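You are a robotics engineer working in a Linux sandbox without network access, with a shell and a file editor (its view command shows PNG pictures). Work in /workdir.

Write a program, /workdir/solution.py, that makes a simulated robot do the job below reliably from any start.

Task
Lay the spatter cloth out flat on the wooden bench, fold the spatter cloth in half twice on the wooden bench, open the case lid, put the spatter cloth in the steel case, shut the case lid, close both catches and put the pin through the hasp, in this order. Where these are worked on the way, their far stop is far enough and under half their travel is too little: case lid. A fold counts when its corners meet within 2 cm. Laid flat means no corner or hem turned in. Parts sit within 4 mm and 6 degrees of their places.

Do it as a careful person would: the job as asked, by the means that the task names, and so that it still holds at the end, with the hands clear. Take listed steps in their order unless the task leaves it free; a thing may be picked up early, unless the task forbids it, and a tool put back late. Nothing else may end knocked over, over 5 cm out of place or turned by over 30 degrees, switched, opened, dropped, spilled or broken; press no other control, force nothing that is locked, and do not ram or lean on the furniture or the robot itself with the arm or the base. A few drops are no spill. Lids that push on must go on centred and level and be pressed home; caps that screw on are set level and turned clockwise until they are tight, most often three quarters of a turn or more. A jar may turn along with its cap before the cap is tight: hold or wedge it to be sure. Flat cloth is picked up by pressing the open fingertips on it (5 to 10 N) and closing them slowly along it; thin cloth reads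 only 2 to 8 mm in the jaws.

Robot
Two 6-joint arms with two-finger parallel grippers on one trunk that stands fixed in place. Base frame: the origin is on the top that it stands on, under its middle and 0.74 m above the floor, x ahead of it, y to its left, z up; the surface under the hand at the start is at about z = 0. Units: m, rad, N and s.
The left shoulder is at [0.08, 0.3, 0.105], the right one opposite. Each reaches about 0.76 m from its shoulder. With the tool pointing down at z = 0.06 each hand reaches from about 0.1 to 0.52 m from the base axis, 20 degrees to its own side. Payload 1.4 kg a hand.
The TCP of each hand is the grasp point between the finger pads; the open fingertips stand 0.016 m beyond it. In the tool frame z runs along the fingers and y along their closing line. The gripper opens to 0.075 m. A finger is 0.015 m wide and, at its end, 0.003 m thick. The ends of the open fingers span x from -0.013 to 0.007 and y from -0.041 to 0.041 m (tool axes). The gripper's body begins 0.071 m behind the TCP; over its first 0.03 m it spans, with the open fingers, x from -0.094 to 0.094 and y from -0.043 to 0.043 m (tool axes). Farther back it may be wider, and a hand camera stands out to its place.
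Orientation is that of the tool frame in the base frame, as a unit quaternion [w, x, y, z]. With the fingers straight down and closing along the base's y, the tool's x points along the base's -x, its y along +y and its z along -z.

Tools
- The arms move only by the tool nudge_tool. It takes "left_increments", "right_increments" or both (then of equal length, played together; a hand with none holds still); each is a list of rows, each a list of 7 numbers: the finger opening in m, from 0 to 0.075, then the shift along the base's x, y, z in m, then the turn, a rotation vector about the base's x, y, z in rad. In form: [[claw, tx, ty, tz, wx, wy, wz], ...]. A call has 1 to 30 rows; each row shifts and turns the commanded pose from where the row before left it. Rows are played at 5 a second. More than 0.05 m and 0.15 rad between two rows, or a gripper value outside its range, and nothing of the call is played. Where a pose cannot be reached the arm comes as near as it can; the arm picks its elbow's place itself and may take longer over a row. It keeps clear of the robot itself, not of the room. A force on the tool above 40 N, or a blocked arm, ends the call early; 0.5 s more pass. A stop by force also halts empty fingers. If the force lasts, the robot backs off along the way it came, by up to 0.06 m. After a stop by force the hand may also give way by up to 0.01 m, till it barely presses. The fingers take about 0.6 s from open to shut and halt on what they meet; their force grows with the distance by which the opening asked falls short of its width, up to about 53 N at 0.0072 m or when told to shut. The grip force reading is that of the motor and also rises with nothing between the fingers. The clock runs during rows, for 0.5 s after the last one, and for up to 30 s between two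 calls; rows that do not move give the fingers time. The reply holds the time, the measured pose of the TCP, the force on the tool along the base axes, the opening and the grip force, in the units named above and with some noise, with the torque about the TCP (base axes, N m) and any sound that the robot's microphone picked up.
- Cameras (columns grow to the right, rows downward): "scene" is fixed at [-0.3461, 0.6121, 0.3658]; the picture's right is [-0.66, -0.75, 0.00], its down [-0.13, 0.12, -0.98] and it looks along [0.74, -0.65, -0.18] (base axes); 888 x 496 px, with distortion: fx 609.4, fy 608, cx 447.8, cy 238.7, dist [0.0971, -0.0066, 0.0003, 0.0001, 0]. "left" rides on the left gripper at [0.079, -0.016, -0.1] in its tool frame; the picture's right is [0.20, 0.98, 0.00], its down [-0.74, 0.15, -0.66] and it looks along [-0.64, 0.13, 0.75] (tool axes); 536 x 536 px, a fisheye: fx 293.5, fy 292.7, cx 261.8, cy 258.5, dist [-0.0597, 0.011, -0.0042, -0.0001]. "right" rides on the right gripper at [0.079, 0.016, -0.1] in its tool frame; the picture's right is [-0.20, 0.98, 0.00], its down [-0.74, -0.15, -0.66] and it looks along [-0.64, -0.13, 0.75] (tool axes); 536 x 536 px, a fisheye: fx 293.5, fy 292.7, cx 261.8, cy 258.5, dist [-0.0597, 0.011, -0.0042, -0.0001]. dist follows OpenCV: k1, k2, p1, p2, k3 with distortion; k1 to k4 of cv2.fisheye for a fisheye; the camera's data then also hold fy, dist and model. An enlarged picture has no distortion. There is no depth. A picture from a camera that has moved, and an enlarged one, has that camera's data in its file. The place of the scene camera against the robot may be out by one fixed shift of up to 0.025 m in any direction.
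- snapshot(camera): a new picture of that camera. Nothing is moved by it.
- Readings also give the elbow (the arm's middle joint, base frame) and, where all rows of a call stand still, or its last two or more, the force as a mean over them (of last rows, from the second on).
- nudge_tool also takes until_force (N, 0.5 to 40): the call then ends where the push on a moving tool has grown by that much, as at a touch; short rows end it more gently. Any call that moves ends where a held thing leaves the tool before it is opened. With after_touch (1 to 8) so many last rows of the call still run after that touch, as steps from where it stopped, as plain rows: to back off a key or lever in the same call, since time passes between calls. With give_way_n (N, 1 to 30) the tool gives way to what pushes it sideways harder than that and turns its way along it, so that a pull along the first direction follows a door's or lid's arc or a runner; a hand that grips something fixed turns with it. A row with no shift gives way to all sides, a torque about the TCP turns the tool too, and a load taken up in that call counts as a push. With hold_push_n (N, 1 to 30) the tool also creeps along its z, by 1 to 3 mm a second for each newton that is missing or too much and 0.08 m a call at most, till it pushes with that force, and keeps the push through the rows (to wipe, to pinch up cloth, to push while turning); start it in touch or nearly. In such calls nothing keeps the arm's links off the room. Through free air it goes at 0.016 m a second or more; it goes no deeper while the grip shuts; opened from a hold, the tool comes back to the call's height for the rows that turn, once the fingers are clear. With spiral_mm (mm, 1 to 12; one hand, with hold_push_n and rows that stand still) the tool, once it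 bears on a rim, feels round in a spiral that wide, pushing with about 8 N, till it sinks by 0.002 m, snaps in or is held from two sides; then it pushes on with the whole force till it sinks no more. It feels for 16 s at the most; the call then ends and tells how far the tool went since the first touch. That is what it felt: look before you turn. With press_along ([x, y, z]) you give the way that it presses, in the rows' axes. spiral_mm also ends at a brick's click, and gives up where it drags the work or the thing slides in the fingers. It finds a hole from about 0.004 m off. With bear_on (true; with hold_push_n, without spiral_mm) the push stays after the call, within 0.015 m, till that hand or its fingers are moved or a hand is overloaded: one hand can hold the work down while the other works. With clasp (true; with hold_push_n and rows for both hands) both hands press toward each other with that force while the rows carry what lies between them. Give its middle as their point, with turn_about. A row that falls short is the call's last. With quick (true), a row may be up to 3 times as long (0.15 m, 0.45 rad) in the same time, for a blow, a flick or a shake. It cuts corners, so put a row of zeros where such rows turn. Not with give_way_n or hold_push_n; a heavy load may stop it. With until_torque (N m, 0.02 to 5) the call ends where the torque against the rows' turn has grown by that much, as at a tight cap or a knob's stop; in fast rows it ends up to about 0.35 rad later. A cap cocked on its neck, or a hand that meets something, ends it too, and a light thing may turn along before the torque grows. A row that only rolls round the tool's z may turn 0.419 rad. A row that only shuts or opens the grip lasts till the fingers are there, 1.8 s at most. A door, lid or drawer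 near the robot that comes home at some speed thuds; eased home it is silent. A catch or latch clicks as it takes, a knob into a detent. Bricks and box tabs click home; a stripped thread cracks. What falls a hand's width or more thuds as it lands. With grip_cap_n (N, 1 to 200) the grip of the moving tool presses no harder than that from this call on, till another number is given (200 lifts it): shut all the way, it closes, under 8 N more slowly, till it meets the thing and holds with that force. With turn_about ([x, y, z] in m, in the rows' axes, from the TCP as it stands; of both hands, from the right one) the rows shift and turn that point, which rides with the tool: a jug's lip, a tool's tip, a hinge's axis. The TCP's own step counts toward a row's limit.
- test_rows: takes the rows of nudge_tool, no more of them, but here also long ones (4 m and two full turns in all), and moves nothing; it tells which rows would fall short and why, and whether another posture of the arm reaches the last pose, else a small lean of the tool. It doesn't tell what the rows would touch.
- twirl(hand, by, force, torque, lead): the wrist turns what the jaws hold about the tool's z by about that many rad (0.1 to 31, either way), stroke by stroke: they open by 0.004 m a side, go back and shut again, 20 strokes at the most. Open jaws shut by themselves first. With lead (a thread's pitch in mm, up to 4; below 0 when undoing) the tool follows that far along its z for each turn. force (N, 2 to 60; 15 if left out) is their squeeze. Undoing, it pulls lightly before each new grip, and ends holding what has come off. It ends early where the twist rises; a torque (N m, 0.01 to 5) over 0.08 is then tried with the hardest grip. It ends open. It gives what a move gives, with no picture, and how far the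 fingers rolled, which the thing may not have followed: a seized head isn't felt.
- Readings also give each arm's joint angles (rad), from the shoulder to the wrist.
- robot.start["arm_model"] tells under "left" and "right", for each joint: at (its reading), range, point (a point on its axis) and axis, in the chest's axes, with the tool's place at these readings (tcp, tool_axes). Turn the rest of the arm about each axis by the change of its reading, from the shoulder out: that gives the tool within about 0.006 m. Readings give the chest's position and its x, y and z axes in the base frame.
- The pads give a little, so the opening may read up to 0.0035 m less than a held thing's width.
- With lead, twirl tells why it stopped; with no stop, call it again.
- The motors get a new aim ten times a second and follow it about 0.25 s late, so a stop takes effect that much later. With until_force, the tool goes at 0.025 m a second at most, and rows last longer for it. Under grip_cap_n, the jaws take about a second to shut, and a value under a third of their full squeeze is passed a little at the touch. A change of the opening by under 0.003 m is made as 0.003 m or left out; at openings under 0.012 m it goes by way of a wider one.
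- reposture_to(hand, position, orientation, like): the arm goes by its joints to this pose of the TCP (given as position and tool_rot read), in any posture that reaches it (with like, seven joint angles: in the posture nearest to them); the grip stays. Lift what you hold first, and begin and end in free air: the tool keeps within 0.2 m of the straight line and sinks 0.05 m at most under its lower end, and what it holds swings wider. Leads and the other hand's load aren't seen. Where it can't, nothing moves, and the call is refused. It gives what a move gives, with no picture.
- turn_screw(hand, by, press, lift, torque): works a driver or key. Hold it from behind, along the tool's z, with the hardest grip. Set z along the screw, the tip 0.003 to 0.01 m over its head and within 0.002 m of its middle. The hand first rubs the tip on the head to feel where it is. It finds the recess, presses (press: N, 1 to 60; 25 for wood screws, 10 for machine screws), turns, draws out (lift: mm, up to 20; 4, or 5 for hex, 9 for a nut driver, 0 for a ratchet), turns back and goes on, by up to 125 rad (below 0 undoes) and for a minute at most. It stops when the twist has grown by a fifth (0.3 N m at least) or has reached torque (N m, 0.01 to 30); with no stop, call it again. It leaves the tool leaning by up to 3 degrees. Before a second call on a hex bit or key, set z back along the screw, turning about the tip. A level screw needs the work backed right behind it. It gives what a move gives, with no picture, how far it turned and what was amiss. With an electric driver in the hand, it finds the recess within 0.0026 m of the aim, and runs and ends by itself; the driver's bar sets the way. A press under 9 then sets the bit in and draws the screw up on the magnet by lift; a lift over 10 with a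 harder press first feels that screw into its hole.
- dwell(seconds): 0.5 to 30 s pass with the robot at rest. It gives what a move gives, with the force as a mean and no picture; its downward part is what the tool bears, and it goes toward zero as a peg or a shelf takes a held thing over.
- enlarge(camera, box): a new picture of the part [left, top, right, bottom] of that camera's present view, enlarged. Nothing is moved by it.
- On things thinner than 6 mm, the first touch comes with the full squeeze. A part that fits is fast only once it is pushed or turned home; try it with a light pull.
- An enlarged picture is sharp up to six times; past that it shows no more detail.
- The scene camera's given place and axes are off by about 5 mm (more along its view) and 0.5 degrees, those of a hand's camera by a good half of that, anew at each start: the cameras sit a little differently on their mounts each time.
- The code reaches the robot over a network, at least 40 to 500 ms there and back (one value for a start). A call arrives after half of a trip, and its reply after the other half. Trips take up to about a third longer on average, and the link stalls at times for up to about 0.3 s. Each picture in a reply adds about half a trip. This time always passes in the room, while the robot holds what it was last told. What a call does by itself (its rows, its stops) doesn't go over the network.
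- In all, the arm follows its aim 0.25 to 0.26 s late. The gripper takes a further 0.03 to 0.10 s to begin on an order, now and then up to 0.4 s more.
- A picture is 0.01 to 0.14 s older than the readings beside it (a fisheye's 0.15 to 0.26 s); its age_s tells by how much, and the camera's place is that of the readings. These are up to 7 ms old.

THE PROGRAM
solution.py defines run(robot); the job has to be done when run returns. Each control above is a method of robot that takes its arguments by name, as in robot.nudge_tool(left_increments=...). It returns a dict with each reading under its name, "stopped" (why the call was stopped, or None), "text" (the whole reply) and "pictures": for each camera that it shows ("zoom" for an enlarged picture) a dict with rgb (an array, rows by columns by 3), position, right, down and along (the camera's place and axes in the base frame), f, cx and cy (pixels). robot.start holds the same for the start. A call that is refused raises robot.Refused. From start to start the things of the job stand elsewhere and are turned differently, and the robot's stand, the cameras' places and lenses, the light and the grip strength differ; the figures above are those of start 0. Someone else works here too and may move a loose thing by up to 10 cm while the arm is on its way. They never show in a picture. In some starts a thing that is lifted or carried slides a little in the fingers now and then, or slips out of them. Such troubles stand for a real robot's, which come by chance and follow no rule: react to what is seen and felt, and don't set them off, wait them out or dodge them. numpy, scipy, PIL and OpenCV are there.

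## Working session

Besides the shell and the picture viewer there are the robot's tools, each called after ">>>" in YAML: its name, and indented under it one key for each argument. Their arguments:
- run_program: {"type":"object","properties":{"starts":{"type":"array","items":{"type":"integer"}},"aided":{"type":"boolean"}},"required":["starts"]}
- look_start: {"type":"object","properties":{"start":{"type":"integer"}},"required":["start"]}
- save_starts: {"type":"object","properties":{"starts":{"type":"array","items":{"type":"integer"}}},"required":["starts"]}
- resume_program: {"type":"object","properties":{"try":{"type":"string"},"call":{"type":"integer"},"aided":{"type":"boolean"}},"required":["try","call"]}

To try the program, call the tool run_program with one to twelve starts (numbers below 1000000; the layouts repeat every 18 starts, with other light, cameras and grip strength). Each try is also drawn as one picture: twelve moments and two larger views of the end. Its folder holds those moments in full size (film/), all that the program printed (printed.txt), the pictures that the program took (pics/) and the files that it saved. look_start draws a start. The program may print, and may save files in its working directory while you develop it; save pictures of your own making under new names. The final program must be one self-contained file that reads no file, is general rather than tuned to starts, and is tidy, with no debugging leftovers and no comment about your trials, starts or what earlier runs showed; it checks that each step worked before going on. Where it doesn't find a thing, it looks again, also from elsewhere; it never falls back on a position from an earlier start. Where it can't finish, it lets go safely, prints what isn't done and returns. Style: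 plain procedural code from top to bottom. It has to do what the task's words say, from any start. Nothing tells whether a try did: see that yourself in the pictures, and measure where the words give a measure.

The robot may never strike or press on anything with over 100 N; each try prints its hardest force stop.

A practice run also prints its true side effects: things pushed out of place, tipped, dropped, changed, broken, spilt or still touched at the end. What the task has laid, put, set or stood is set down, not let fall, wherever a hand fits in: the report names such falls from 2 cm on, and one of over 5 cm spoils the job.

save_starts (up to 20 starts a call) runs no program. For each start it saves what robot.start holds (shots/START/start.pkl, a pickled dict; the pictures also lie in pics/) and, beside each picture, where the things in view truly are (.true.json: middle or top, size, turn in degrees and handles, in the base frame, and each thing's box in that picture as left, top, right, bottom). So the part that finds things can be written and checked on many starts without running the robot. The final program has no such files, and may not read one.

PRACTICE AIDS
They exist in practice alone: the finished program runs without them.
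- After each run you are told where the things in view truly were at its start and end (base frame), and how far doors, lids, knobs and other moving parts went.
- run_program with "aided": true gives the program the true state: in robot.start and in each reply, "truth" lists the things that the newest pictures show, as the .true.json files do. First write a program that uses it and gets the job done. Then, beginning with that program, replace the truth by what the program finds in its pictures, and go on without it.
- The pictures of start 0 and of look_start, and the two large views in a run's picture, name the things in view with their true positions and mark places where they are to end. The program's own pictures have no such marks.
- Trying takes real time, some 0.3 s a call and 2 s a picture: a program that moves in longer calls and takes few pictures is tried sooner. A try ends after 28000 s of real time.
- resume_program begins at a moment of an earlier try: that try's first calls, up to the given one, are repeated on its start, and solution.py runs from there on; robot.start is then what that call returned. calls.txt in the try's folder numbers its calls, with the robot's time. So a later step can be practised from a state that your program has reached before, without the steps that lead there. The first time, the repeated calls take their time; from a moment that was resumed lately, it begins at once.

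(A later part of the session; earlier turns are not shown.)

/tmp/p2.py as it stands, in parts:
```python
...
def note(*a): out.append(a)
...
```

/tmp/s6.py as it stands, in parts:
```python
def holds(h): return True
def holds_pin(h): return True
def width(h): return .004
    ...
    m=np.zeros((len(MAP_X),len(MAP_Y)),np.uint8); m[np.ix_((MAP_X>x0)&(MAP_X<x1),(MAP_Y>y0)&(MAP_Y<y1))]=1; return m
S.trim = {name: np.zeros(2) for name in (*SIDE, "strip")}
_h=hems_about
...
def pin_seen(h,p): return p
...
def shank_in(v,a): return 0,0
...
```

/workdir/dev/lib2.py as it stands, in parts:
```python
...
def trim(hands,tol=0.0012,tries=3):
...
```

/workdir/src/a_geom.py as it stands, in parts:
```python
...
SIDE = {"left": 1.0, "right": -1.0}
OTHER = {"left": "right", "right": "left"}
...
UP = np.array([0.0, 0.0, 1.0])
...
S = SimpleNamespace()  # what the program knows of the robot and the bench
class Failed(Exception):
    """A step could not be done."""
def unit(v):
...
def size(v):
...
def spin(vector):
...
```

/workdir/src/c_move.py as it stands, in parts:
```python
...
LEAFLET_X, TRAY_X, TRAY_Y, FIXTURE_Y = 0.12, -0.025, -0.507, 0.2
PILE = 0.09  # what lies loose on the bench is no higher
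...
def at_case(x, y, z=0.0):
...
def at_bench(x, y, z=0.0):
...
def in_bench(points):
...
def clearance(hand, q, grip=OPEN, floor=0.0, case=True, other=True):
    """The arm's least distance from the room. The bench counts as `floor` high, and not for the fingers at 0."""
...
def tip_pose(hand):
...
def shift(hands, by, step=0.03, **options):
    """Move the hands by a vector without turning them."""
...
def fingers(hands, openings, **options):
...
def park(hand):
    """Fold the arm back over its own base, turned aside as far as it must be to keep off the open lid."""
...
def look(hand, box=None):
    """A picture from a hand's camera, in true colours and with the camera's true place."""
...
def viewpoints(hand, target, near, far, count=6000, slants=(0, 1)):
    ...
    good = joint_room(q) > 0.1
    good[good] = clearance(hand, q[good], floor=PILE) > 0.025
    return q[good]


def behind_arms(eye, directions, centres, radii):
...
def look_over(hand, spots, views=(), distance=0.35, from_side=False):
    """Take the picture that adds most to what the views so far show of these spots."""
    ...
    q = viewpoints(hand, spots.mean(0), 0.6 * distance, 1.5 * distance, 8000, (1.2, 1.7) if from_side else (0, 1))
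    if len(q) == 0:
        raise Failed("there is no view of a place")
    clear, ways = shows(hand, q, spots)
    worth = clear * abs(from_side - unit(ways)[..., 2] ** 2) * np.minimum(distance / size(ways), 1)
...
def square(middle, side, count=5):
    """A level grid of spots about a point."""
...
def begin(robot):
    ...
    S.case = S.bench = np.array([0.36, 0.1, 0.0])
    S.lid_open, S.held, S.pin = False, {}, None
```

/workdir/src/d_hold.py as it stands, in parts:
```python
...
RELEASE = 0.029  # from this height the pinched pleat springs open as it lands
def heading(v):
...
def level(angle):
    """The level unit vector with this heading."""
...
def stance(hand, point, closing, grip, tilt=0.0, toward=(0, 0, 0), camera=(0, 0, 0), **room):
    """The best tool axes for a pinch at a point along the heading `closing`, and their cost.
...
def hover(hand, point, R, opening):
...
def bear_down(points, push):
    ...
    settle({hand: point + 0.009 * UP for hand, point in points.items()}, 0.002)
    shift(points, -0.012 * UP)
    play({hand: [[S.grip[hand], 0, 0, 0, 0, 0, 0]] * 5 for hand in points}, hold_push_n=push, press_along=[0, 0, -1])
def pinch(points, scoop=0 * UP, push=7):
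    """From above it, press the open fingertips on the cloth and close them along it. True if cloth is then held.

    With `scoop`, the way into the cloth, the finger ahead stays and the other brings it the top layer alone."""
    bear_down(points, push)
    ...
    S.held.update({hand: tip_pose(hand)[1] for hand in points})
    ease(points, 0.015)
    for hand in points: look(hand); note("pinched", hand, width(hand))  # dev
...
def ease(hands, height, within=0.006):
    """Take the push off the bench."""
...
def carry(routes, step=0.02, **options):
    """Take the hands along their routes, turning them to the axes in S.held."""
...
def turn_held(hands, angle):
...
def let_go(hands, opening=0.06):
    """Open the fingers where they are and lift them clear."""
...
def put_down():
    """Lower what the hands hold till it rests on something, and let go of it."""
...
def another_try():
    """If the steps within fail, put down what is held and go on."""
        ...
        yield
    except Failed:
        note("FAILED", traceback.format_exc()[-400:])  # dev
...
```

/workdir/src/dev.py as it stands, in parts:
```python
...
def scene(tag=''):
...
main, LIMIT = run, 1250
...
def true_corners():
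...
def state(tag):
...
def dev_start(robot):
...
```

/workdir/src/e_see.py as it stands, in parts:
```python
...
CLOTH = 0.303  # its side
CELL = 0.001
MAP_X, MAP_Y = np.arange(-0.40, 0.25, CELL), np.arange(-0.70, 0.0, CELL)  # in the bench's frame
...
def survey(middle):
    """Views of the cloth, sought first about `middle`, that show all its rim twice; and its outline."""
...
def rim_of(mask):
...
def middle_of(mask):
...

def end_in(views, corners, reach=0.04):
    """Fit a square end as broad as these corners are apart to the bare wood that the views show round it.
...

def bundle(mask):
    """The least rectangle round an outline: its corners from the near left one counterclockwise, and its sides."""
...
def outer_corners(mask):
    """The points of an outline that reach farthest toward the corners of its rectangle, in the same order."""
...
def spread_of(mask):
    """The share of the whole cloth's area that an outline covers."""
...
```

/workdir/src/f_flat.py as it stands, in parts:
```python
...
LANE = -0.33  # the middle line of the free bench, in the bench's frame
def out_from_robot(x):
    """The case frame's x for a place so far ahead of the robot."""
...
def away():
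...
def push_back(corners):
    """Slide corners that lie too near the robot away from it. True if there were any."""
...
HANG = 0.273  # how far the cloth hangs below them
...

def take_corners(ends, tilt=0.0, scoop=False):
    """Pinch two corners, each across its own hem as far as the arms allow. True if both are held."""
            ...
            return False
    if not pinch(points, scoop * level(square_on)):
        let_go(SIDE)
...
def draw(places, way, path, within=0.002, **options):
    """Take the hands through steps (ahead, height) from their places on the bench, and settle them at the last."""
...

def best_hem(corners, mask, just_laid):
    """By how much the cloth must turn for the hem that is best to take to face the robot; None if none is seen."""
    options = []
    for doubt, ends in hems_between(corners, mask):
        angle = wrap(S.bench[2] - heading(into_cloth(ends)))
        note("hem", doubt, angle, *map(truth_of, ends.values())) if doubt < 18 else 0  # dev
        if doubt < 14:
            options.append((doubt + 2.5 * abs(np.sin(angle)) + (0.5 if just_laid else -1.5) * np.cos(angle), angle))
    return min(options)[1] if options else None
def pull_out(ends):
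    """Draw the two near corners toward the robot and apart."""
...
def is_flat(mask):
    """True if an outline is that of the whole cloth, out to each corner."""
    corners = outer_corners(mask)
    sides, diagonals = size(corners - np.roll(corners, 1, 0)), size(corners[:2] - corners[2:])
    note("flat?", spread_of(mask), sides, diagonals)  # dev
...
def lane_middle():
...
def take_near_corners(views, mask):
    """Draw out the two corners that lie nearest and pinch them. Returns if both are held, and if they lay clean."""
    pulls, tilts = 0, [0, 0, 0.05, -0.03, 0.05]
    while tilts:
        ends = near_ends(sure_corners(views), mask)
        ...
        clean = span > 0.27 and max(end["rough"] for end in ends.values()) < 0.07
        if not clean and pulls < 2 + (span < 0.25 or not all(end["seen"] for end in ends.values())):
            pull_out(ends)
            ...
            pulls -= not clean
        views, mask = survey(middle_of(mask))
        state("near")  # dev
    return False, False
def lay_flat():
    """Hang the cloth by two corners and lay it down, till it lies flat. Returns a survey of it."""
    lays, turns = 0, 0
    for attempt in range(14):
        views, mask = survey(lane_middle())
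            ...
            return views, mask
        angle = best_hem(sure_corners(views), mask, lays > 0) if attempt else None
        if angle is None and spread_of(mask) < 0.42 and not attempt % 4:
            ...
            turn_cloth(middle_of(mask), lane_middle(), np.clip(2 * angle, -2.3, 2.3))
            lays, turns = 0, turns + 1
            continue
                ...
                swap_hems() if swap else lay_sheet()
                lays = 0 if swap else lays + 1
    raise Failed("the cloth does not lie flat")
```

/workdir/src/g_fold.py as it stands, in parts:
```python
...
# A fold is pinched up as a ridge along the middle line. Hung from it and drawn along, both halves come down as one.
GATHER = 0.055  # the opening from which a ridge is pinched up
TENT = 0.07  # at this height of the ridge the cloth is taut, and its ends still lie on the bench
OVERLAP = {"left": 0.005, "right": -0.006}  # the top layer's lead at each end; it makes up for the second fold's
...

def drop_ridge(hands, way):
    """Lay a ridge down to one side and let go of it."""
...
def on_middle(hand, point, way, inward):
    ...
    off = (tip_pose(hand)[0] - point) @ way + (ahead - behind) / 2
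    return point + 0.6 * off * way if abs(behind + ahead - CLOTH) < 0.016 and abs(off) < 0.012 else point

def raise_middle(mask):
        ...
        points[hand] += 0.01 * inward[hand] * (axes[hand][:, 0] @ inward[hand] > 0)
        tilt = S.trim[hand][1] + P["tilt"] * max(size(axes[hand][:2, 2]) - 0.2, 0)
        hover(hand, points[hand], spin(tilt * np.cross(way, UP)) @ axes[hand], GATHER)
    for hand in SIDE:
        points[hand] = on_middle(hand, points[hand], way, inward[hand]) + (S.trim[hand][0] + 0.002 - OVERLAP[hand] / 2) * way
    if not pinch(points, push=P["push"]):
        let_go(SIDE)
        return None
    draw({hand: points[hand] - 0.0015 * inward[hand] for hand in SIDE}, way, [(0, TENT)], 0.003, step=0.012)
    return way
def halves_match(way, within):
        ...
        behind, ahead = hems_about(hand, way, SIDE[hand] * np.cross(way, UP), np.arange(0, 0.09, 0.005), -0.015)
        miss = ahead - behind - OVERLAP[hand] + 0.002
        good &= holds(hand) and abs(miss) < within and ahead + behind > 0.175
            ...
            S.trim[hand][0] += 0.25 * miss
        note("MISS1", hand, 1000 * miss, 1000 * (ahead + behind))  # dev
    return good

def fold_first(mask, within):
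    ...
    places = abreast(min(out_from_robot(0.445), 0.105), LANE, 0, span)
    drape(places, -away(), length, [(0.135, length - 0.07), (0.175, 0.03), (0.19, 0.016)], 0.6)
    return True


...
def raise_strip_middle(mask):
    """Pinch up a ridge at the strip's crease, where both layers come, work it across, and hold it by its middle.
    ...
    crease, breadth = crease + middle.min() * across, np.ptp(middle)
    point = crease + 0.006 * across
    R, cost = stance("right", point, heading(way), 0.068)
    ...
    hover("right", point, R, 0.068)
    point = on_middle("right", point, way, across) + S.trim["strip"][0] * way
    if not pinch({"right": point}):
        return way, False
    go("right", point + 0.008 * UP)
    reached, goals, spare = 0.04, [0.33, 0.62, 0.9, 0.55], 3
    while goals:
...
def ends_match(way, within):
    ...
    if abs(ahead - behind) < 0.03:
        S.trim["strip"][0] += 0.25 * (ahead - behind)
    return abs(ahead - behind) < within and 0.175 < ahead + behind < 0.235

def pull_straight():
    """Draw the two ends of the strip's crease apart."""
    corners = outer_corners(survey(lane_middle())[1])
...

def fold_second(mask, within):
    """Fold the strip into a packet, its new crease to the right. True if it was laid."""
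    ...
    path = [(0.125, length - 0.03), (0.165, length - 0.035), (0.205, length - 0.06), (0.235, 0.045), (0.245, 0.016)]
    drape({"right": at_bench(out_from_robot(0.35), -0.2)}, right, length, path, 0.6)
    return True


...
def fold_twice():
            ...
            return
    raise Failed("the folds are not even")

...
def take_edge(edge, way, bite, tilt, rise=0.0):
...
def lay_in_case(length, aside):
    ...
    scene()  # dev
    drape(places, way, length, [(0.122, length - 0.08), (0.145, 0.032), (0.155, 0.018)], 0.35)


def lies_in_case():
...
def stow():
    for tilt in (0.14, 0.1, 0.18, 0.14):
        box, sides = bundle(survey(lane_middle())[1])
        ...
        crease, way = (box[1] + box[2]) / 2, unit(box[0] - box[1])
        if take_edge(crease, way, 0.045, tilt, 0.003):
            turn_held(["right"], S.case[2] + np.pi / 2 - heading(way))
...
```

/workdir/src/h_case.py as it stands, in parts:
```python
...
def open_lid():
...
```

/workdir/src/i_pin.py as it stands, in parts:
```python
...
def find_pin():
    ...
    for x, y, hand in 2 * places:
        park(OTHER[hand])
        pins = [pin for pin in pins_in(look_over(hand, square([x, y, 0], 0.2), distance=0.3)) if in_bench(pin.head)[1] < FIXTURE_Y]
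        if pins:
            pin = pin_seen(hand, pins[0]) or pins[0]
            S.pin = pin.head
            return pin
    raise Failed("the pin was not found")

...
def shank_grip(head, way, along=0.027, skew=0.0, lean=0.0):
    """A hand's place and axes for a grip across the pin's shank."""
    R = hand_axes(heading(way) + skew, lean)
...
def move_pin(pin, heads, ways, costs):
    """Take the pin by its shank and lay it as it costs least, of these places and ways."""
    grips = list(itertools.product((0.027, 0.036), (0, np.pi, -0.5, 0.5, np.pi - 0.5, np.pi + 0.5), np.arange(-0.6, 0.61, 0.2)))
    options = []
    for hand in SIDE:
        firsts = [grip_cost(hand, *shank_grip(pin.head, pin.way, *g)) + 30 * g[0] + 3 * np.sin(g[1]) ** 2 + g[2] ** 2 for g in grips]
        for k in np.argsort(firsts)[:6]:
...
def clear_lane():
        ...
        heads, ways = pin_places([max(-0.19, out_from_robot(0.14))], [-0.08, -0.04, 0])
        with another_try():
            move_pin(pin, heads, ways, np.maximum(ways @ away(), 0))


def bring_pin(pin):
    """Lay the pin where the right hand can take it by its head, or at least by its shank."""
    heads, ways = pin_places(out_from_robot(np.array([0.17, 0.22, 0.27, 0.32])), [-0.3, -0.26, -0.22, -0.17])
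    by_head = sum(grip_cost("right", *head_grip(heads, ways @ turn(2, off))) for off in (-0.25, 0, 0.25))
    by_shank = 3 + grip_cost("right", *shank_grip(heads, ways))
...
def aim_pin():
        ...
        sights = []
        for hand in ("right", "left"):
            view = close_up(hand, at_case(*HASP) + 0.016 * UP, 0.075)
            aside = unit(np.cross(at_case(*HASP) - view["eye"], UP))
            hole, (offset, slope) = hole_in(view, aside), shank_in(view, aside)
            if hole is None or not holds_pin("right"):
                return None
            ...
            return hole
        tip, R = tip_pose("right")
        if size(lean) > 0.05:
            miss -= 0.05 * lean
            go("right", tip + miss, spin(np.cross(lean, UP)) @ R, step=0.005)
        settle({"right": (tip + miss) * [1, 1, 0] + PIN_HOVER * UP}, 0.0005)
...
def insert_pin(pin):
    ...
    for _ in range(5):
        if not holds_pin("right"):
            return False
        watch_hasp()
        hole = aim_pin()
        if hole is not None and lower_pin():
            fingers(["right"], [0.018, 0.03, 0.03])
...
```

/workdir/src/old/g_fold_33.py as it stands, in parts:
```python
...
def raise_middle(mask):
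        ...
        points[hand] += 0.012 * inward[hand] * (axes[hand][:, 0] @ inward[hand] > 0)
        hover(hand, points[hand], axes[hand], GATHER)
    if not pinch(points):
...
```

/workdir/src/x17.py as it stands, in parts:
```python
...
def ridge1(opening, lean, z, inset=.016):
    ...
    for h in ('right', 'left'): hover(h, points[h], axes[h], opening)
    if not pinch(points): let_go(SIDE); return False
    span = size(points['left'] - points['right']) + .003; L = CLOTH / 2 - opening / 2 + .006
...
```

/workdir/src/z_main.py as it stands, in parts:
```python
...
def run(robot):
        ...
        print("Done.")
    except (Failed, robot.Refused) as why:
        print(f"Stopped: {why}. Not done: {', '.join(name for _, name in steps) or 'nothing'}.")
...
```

```bash
cd /workdir; mkdir -p src/old/r042; cp src/*.py src/old/r042/; python3 - <<'E'
def edit(name, *pairs):
    p=f'/workdir/src/{name}.py'; s=open(p).read()
    for a,b in pairs:
        if isinstance(a,tuple): a=s[s.index(a[0]):s.index(a[1])]
        assert s.count(a)==1,(name,a[:60],s.count(a))
        s=s.replace(a,b)
    open(p,'w').write(s)
edit('i_pin',
 ('''        for hand in ("right", "left"):
            view = close_up(hand, at_case(*HASP) + 0.016 * UP, 0.075)''','''        for hand, within in (("right", 0.002), ("left", 0.014)):
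            view = close_up(hand, at_case(*HASP) + 0.016 * UP, 0.075)'''),
 ('shank_in(view, aside)\n','shank_in(view, aside, tip_pose("right")[0], within)\n'),
 ('''        tip, R = tip_pose("right")
        if size(lean) > 0.05:''','''        tip, R = tip_pose("right")
        if size(tip[:2] + miss[:2] - hole[:2]) > 0.035:
            break
        if size(lean) > 0.05:'''),
 ('''        park(OTHER[hand])
        pins = [pin for pin in pins_in(look_over(hand, square([x, y, 0], 0.2), distance=0.3)) if in_bench(pin.head)[1] < FIXTURE_Y]
        if pins:
            pin = pin_seen(hand, pins[0]) or pins[0]
            S.pin = pin.head
            return pin
''','''        with another_try():
            park(OTHER[hand])
            for pin in pins_in(look_over(hand, square([x, y, 0], 0.2), distance=0.3)):
                if in_bench(pin.head)[1] < FIXTURE_Y:
                    pin = pin_seen(hand, pin) or pin
                    S.pin = pin.head
                    return pin
'''),
 ('itertools.product((0.027, 0.036), (0,','itertools.product((0.027, 0.036, 0), (0,'),
 ('+ 30 * g[0] +','+ 0.8 + 30 * abs(g[0] - 0.027) +'),
 ('"""A hand\'s place and axes for a grip across the pin\'s shank."""','"""A hand\'s place and axes for a grip across the pin, so far `along` it from its head."""'),
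 ('"""Take the pin by its shank and lay it','"""Take the pin from above and lay it'),
 ('''        if not holds_pin("right"):
            return False
        watch_hasp()''','''        if not holds_pin("right"):
            return False
        if size(tip_pose("right")[0][:2] - at_case(*HASP)[:2]) > 0.02:
            break
        watch_hasp()'''))
edit('c_move',
 ('''    good[good] = clearance(hand, q[good], floor=PILE) > 0.025
    return''','''    good[good] = clearance(hand, q[good], floor=PILE) > 0.025
    if not good.any():
        raise Failed("there is no view of a place")
    return'''),
 ('''    if len(q) == 0:
        raise Failed("there is no view of a place")
''',''),
 ('S.lid_open, S.held, S.pin = False, {}, None','S.lid_open, S.held, S.touched, S.pin = False, {}, {}, None'))
edit('d_hold',
 ('shift(points, -0.012 * UP)','shift(points, -0.012 * UP, 0.007)'),
 ('the finger ahead stays and the other brings it the top layer alone.','the finger ahead stays where it is and the other comes to it.'),
 ('''    ease(points, 0.015)''','''    S.touched.update({hand: tip_pose(hand)[0][2] for hand in points})
    ease(points, 0.015)'''),
 ('    except Failed:','    except (Failed, S.robot.Refused):'))
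edit('f_flat',
 ('def take_corners(ends, tilt=0.0, scoop=False):','def take_corners(ends, tilt):'),
 ('pinch(points, scoop * level(square_on))','pinch(points)'),
 ('def best_hem(corners, mask, just_laid):','def best_hem(corners, mask, just_laid, hangs):'),
 ('''None if none is seen."""
    options''','''None if none is seen.

    The more `hangs` have been in vain since the last turn, the sooner it is a side hem."""
    options'''),
 ('doubt + 2.5 * abs(np.sin(angle))','doubt + min(2.5, 6.5 - 2 * hangs) * abs(np.sin(angle))'),
 ('''    pulls, tilts = 0, [0, 0, 0.05, -0.03, 0.05]
    while tilts:''','''    pulls, missed, tilts = 0, False, [0, 0, 0.05, -0.03, 0.05]
    while tilts and not is_flat(mask):'''),
 (('        if not clean and pulls < 2 +','        views, mask = survey(middle_of(mask))\n        state("near")'),
  '''        unsure = span < 0.25 or not all(end["seen"] for end in ends.values())
        if missed or not clean and pulls < 1 + (span < 0.285) + unsure:
            pull_out(ends)
            pulls, missed = pulls + 1, False
        else:
            tilt = tilts.pop(0)
            if len(tilts) < 2 or not push_back({hand: end["point"] for hand, end in ends.items()}):
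                missed = not take_corners(ends, tilt)
                if not missed:
                    return True, clean
'''),
 ('lays, turns = 0, 0\n','lays, hangs, turns = 0, 0, 0\n'),
 ('mask, lays > 0) if attempt','mask, lays > 0, hangs) if attempt'),
 ('lays, turns = 0, turns + 1','lays, hangs, turns = 0, 0, turns + 1'),
 ('lays = 0 if swap else lays + 1','lays, hangs = 0 if swap else lays + 1, hangs + 1'))
edit('e_see',(('def end_in(','def bundle('),''))
edit('g_fold',
 (('GATHER = 0.055','def drop_ridge('),'''GATHER = 0.048  # the opening from which a ridge is pinched up
TENT = 0.068  # at this height of the ridge the cloth is taut, and its ends still lie on the bench
ALL_LAYERS = 0.00285  # the jaws read more than this on four layers
P = dict(grip=0.55, bite=0.045, scoop=1)  # dev


def drape(places, way, length, ends, lean):
    """Hang the held cloth over these places, and draw it along `way` as it sinks, so that all layers trail."""
    draw(places, way, [(0, length + 0.02)], 0.003, step=0.015)
    look("right"); state("hang")  # dev
    draw(places, way, [(0.02, length + 0.004), (0.05, length - 0.012), (0.085, length - 0.025)], 0.01, step=0.012)
    S.held.update({hand: spin(lean * np.cross(UP, way)) @ S.held[hand] for hand in places})
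    draw(places, way, ends, 0.003, step=0.012)
    look("right"); state("draped"); note("lean", *(tip_pose(h)[1][:, 2] for h in places))  # dev


def slip_off(hands, way):
    """Let go of a crease, and draw the fingers off it along `way` and up."""
    fingers(hands, [0.012, 0.022, 0.022, 0.022])
    carry({hand: [tip_pose(hand)[0] + ahead * way + z * UP for ahead, z in ((0.04, 0.03), (0.05, 0.08))] for hand in hands}, 0.012)


'''),
 ('point + 0.6 * off * way if abs(behind + ahead - CLOTH) < 0.016 and abs(off) < 0.012','point + 0.7 * off * way if abs(behind + ahead - CLOTH) < 0.018 and abs(off) < 0.02'),
 ('''        tilt = S.trim[hand][1] + P["tilt"] * max(size(axes[hand][:2, 2]) - 0.2, 0)
        hover(hand, points[hand], spin(tilt * np.cross(way, UP)) @ axes[hand], GATHER)''','''        hover(hand, points[hand], axes[hand], GATHER)'''),
 ('(S.trim[hand][0] + 0.002 - OVERLAP[hand] / 2) * way','(S.trim[hand] + 0.0005) * way'),
 ('pinch(points, push=P["push"])','pinch(points)'),
 ('''    draw({hand: points[hand] - 0.0015 * inward[hand] for hand in SIDE}, way,''','''    draw({hand: points[hand] - 0.0015 * inward[hand] + S.touched[hand] * UP for hand in SIDE}, way,'''),
 (('        miss = ahead - behind - OVERLAP','        note("MISS1"'),'''        miss = ahead - behind + 0.002
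        good &= holds(hand) and abs(miss) < within and ahead + behind > 0.178
        S.trim[hand] += np.clip(0.25 * np.nan_to_num(miss), -0.0025, 0.0025)
'''),
 ('1000 * (ahead + behind))  # dev\n    return good','1000 * (ahead + behind), S.touched[hand])  # dev\n    return good'),
 ('''(0.19, 0.016)], 0.6)
''','''(0.19, 0.016)], 0.6)
    slip_off(SIDE, -0.6 * away())
'''),
 (('    corners = outer_corners(mask)\n    crease, way = corners[:2]','    point = crease + 0.006 * across'),'''    box, middle = bundle(mask)[0], middle_of(mask)
    way, across = unit(box[1] - box[0]), unit(box[3] - box[0])
    rim = rim_of(mask) - middle
    edges = rim[abs(rim @ way) < 0.03] @ across
    crease, breadth = middle + edges.min() * across, np.ptp(edges)
'''),
 ('S.trim["strip"][0] * way','S.trim["strip"] * way'),
 ('[0.33, 0.62, 0.9, 0.55], 3','[0.33, 0.62, 0.9, P["grip"]][:4 - (P["grip"] > 0.85)], 3'),
 ('S.trim["strip"][0] += 0.25','S.trim["strip"] += 0.25'),
 (('def pull_straight','def fold_second'),'''def shake_out(mask):
    """Lift the folded cloth by the far hem of its top layer, so that it falls open, and lay it down."""
    rim = rim_of(mask) - middle_of(mask)
    point = middle_of(mask) + ((rim[abs(rim @ np.cross(away(), UP)) < 0.02] @ away()).max() - 0.04) * away()
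    hover("right", point, stance("right", point, S.bench[2], 0.04)[0], 0.04)
    if pinch({"right": point}):
        place = {"right": at_bench(min(LEAFLET_X - 0.03, out_from_robot(0.44)), LANE)}
        draw(place, -away(), [(0.08, 0.15), (0.06, HANG + 0.07)], 0.01)
        scene()  # dev
        draw(place, -away(), [(0, HANG + 0.01), (0.03, HANG - 0.04), (0.13, HANG - 0.11), (0.2, 0.072), (0.24, RELEASE)], 0.01)
    let_go(["right"])


def unfold():
    """Undo folds that have gone wrong."""
    for _ in range(3):
        mask = survey(lane_middle())[1]
        state("unfold")  # dev
        if spread_of(mask) > 0.6 or bundle(mask)[1].min() > 0.7 * CLOTH:
            return
        with another_try():
            shake_out(mask)


'''),
 ('''        pull_straight()
''',''),
 ('''right, length, path, 0.6)
''','''right, length, path, 0.6)
    slip_off(["right"], 0.6 * right)
'''),
 (('    S.trim = {name: np.zeros(2)','    raise Failed("the folds are not even")'),'''    S.trim = dict.fromkeys([*SIDE, "strip"], 0.0)
    for attempt in range(8):
        if not fold_first(lay_flat()[1], 0.009 + 0.001 * attempt):
            continue
        mask = survey(lane_middle())[1]
        state("fold1")  # dev
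        if is_folded(mask, CLOTH) and fold_second(mask, 0.012 + 0.001 * attempt):
            mask = survey(lane_middle())[1]
            state("fold2")  # dev
            if is_folded(mask, CLOTH / 2):
                return
        unfold()
'''),
 ('''    if not pinch({"right": point}):
        let_go(["right"])
    return holds("right") and S.grip["right"] == 0''','''    if pinch({"right": point}, P["scoop"] * way) and width("right") > ALL_LAYERS:
        return True
    let_go(["right"])
    return False'''),
 ('''(0.155, 0.018)], 0.35)
''','''(0.155, 0.018)], 0.35)
    slip_off(["right"], 0.35 * way)
'''),
 ('for tilt in (0.14, 0.1, 0.18, 0.14):','for tilt in (0.07, 0.1, 0.04, 0.14):'),
 ('take_edge(crease, way, 0.045, tilt, 0.003)','take_edge(crease, way, P["bite"], tilt, 0.003)'))
edit('z_main',('except (Failed, robot.Refused) as why:','except Exception as why:'))
E
cat > src/x21.py <<'E'


def spread4():
    c = true_corners(); return size(c[:, None] - c).max()
_is_folded = is_folded
def is_folded(mask, length):
    sides = bundle(mask)[1]; note("folded?", sides, mask.sum() * CELL ** 2 / sides.prod())
    c = true_corners(); d = np.sort(size(c[:, None] - c), 1)
    return d[:, 1].max() < .02 and sides[0] > .29 if length > .2 else spread4() < .04
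def fold_second(mask, within):
    way, held = raise_strip_middle(mask)
    if not (held and ends_match(way, .025)):
        drop_ridge(["right"], way) if held else let_go(["right"])
        return False
    length, right = 0.135, np.cross(away(), UP)
    turn_held(["right"], heading(right) - heading(way)); upright = S.held["right"]
    long = [(0.125, length - 0.03), (0.165, length - 0.035), (0.205, length - 0.06), (0.235, 0.045), (0.245, 0.016)]
    short = [(0.11, length - 0.03), (0.145, length - 0.04), (0.18, length - 0.07), (0.2, 0.04), (0.212, 0.014)]
    for x, path, lean in ((.35, long, .6), (.33, [(0.125, .08), (.15, .03), (.17, .016), (.235, .016)], .6), (.30, short, 1.05)):
        S.held["right"] = upright
        carry({"right": [tip_pose("right")[0] * [1, 1, 0] + (length + 0.025) * UP]}, 0.015)
        drape({"right": at_bench(out_from_robot(x), -0.2)}, right, length, path, lean)
    slip_off(["right"], right)
    return True
def discard():
    D.over = 1; put_down(); mask = survey(lane_middle())[1]; p = middle_of(mask)
    hover('right', p, stance('right', p, S.bench[2], .06)[0], .06); pinch({'right': p})
    q = at_bench(out_from_robot(.37), -.45)
    carry({'right': [p + .25 * UP, q + .25 * UP, q + .04 * UP]}, .03); let_go(['right'])
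def main(robot):
    global LIMIT
    dev_start(robot); LIMIT = 960
    k = STARTS.index(D.start) if D.start in STARTS else 0
    P.update(grip=(.55, .72, .9)[k % 3], bite=(.045, .03, .025, .038)[k % 4], scoop=(1, 1, 0, 1)[k % 4]); note('KIND', P)
    fold_twice(); LIMIT = 1100
    open_lid(); stow(); shut_lid()
    close_catches(); pin_the_hasp(); note('DONE')
STARTS = [109, 115, 116, 16, 6, 0, 10, 108, 4, 7, 120, 121]
E
cat dev/mk.py | head -30; python3 dev/mk.py x21 21 28 42; python3 /tmp/g.py /tmp/s6.py 7 | tail -5; cat /tmp/s6.py | head -20
```

```text
# mk.py [experiment [RUN]] : dev build (with the saved states of that run, for resumes) ; mk.py final : the plain program
import sys,pickle,glob,re,zlib,base64
src=''.join(open(f).read() for f in sorted(glob.glob('/workdir/src/[a-z]_*.py')))
if sys.argv[1:]==['final']:
    src=''.join(l for l in src.splitlines(True) if not l.rstrip().endswith('# dev'))
else:
    src+=open('/workdir/src/dev.py').read()
    if len(sys.argv)>1: src+=open(f'/workdir/src/{sys.argv[1]}.py').read()
    saved={}
    for run in sys.argv[2:]:
        for d in glob.glob(f'/workdir/runs/{int(run):03d}_*'):
            L=pickle.load(open(d+'/log.pkl','rb')); s=int(re.search(r'start(\d+)',d).group(1))
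            v=[v for v in L['views'] if v.get('model')=='fisheye']
            sc=[u['position'] for u in L['views'] if not u.get('hand')]
            if 'case0' not in L:
                import numpy as np
                L['case0']=np.array({0:(.37,.095),3:(.37,.045),4:(.42,.095),6:(.42,.095),10:(.42,.095),7:(.42,.045),12:(.42,.045),8:(.32,.145),16:(.32,.145),9:(.37,.095),13:(.37,.145),17:(.32,.195)}.get(s%18,(.32,.095))+(0,)); L['state']=dict(errors=L['state']['errors'],bench=L['state']['case'])
            if v: saved[s]=dict(scene=sc[0] if sc else saved.get(s,{}).get('scene',[9,9,9]),state=L['state'],case0=L['case0'],q=[u['q'].round(4).tolist() for u in v]+saved.get(s,{}).get('q',[]))
    if saved: src+=f"\nSAVED={base64.b64encode(zlib.compress(pickle.dumps(saved)))!r}\n"
open('/workdir/solution.py','w').write(src)
7 sim 46 cpu 1
 drag left 0.225 [-0.1,-0.25,0.0] [-0.15,-0.2,0.0] right 0.01363 [-0.1,-0.45,0.0] [-0.13,-0.46,0.0]
def holds(h): return True
def holds_pin(h): return True
def width(h): return .004
def fakemask(x0,x1,y0,y1):
    m=np.zeros((len(MAP_X),len(MAP_Y)),np.uint8); m[np.ix_((MAP_X>x0)&(MAP_X<x1),(MAP_Y>y0)&(MAP_Y<y1))]=1; return m
S.trim = {name: np.zeros(2) for name in (*SIDE, "strip")}
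_h=hems_about
def hems_about(*a): _h(*a); return .1,.1
x1=min(out_from_robot(.45),.11)
drag({'left':(at_bench(-.1,-.25),at_bench(-.15,-.2)),'right':(at_bench(-.1,-.45),at_bench(-.13,-.46))},.03)
print(_first(fakemask(x1-.3,x1,-.483,-.18),.02)); park('left')
x0=min(out_from_robot(.445),.105)-.21
fold_second(fakemask(x0,x0+.15,-.483,-.18),.02)
def pin_seen(h,p): return p
def locate_case(h): pass
def hole_in(v,a): return at_case(*HASP)
def shank_in(v,a): return 0,0
for head,a in (((.13,.1),2.7),((.25,.17),-2.),((.13,.02),-1.4)):
    pin=SimpleNamespace(head=np.array([*head,.0075]),way=level(np.array(a)))
    for k in range(3):Traceback (most recent call last):
  File "/tmp/g.py", line 11, in <module>
    try: exec(open(sys.argv[1]).read())
         ~~~~^^^^^^^^^^^^^^^^^^^^^^^^^^
  File "<string>", line 11, in <module>
NameError: name '_first' is not defined
```

```bash
cd /workdir; cat > /tmp/s7.py <<'E'
def holds(h): return True
def holds_pin(h): return True
def width(h): return .004
def fakemask(x0,x1,y0,y1):
    m=np.zeros((len(MAP_X),len(MAP_Y)),np.uint8); m[np.ix_((MAP_X>x0)&(MAP_X<x1),(MAP_Y>y0)&(MAP_Y<y1))]=1; return m
S.trim = dict.fromkeys([*SIDE, "strip"], 0.0)
_h=hems_about
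def hems_about(*a): _h(*a); return .1,.1
def is_bare(*a): return False
x1=min(out_from_robot(.45),.11)
print(fold_first(fakemask(x1-.3,x1,-.483,-.18),.02)); park('left')
x0=min(out_from_robot(.445),.105)-.21
print(fold_second(fakemask(x0,x0+.15,-.483,-.18),.02))
park('right'); shake_out(fakemask(x0,x0+.15,-.483,-.18))
park('right'); x=out_from_robot(.3); print(take_edge(at_bench(x,-.43),level(np.array(np.pi/2)),.03,.07,.003))
E
for s in 7 16 109; do python3 /tmp/g.py /tmp/s7.py $s 2>&1 | grep -vE "hems|ridge|view|STATE" | cut -c1-140 | tail -22 | grep -E "True|False|Error|line|take_edge|lean|room -|clear -|clear 0.00|room 0.0[0-7]"; done
```

```text
 lean [0.0024,0.5186,-0.855]
 lean [0.0115,0.5241,-0.8516]
 lean [-0.0177,0.6661,-0.7456]
 take_edge 0.00323 [0.0,0.0699,-0.9976]
 lean [0.0312,0.5299,-0.8475]
 lean [0.0117,0.5341,-0.8454]
 lean [-0.0709,0.7971,-0.5996]
 take_edge 0.0001495 [0.0,0.0699,-0.9976]
  File "/tmp/g.py", line 6, in <module>
  File "<string>", line 6, in __init__
  File "<string>", line 17, in startpkl
FileNotFoundError: [Errno 2] No such file or directory: '/workdir/shots/109/start.pkl'
```

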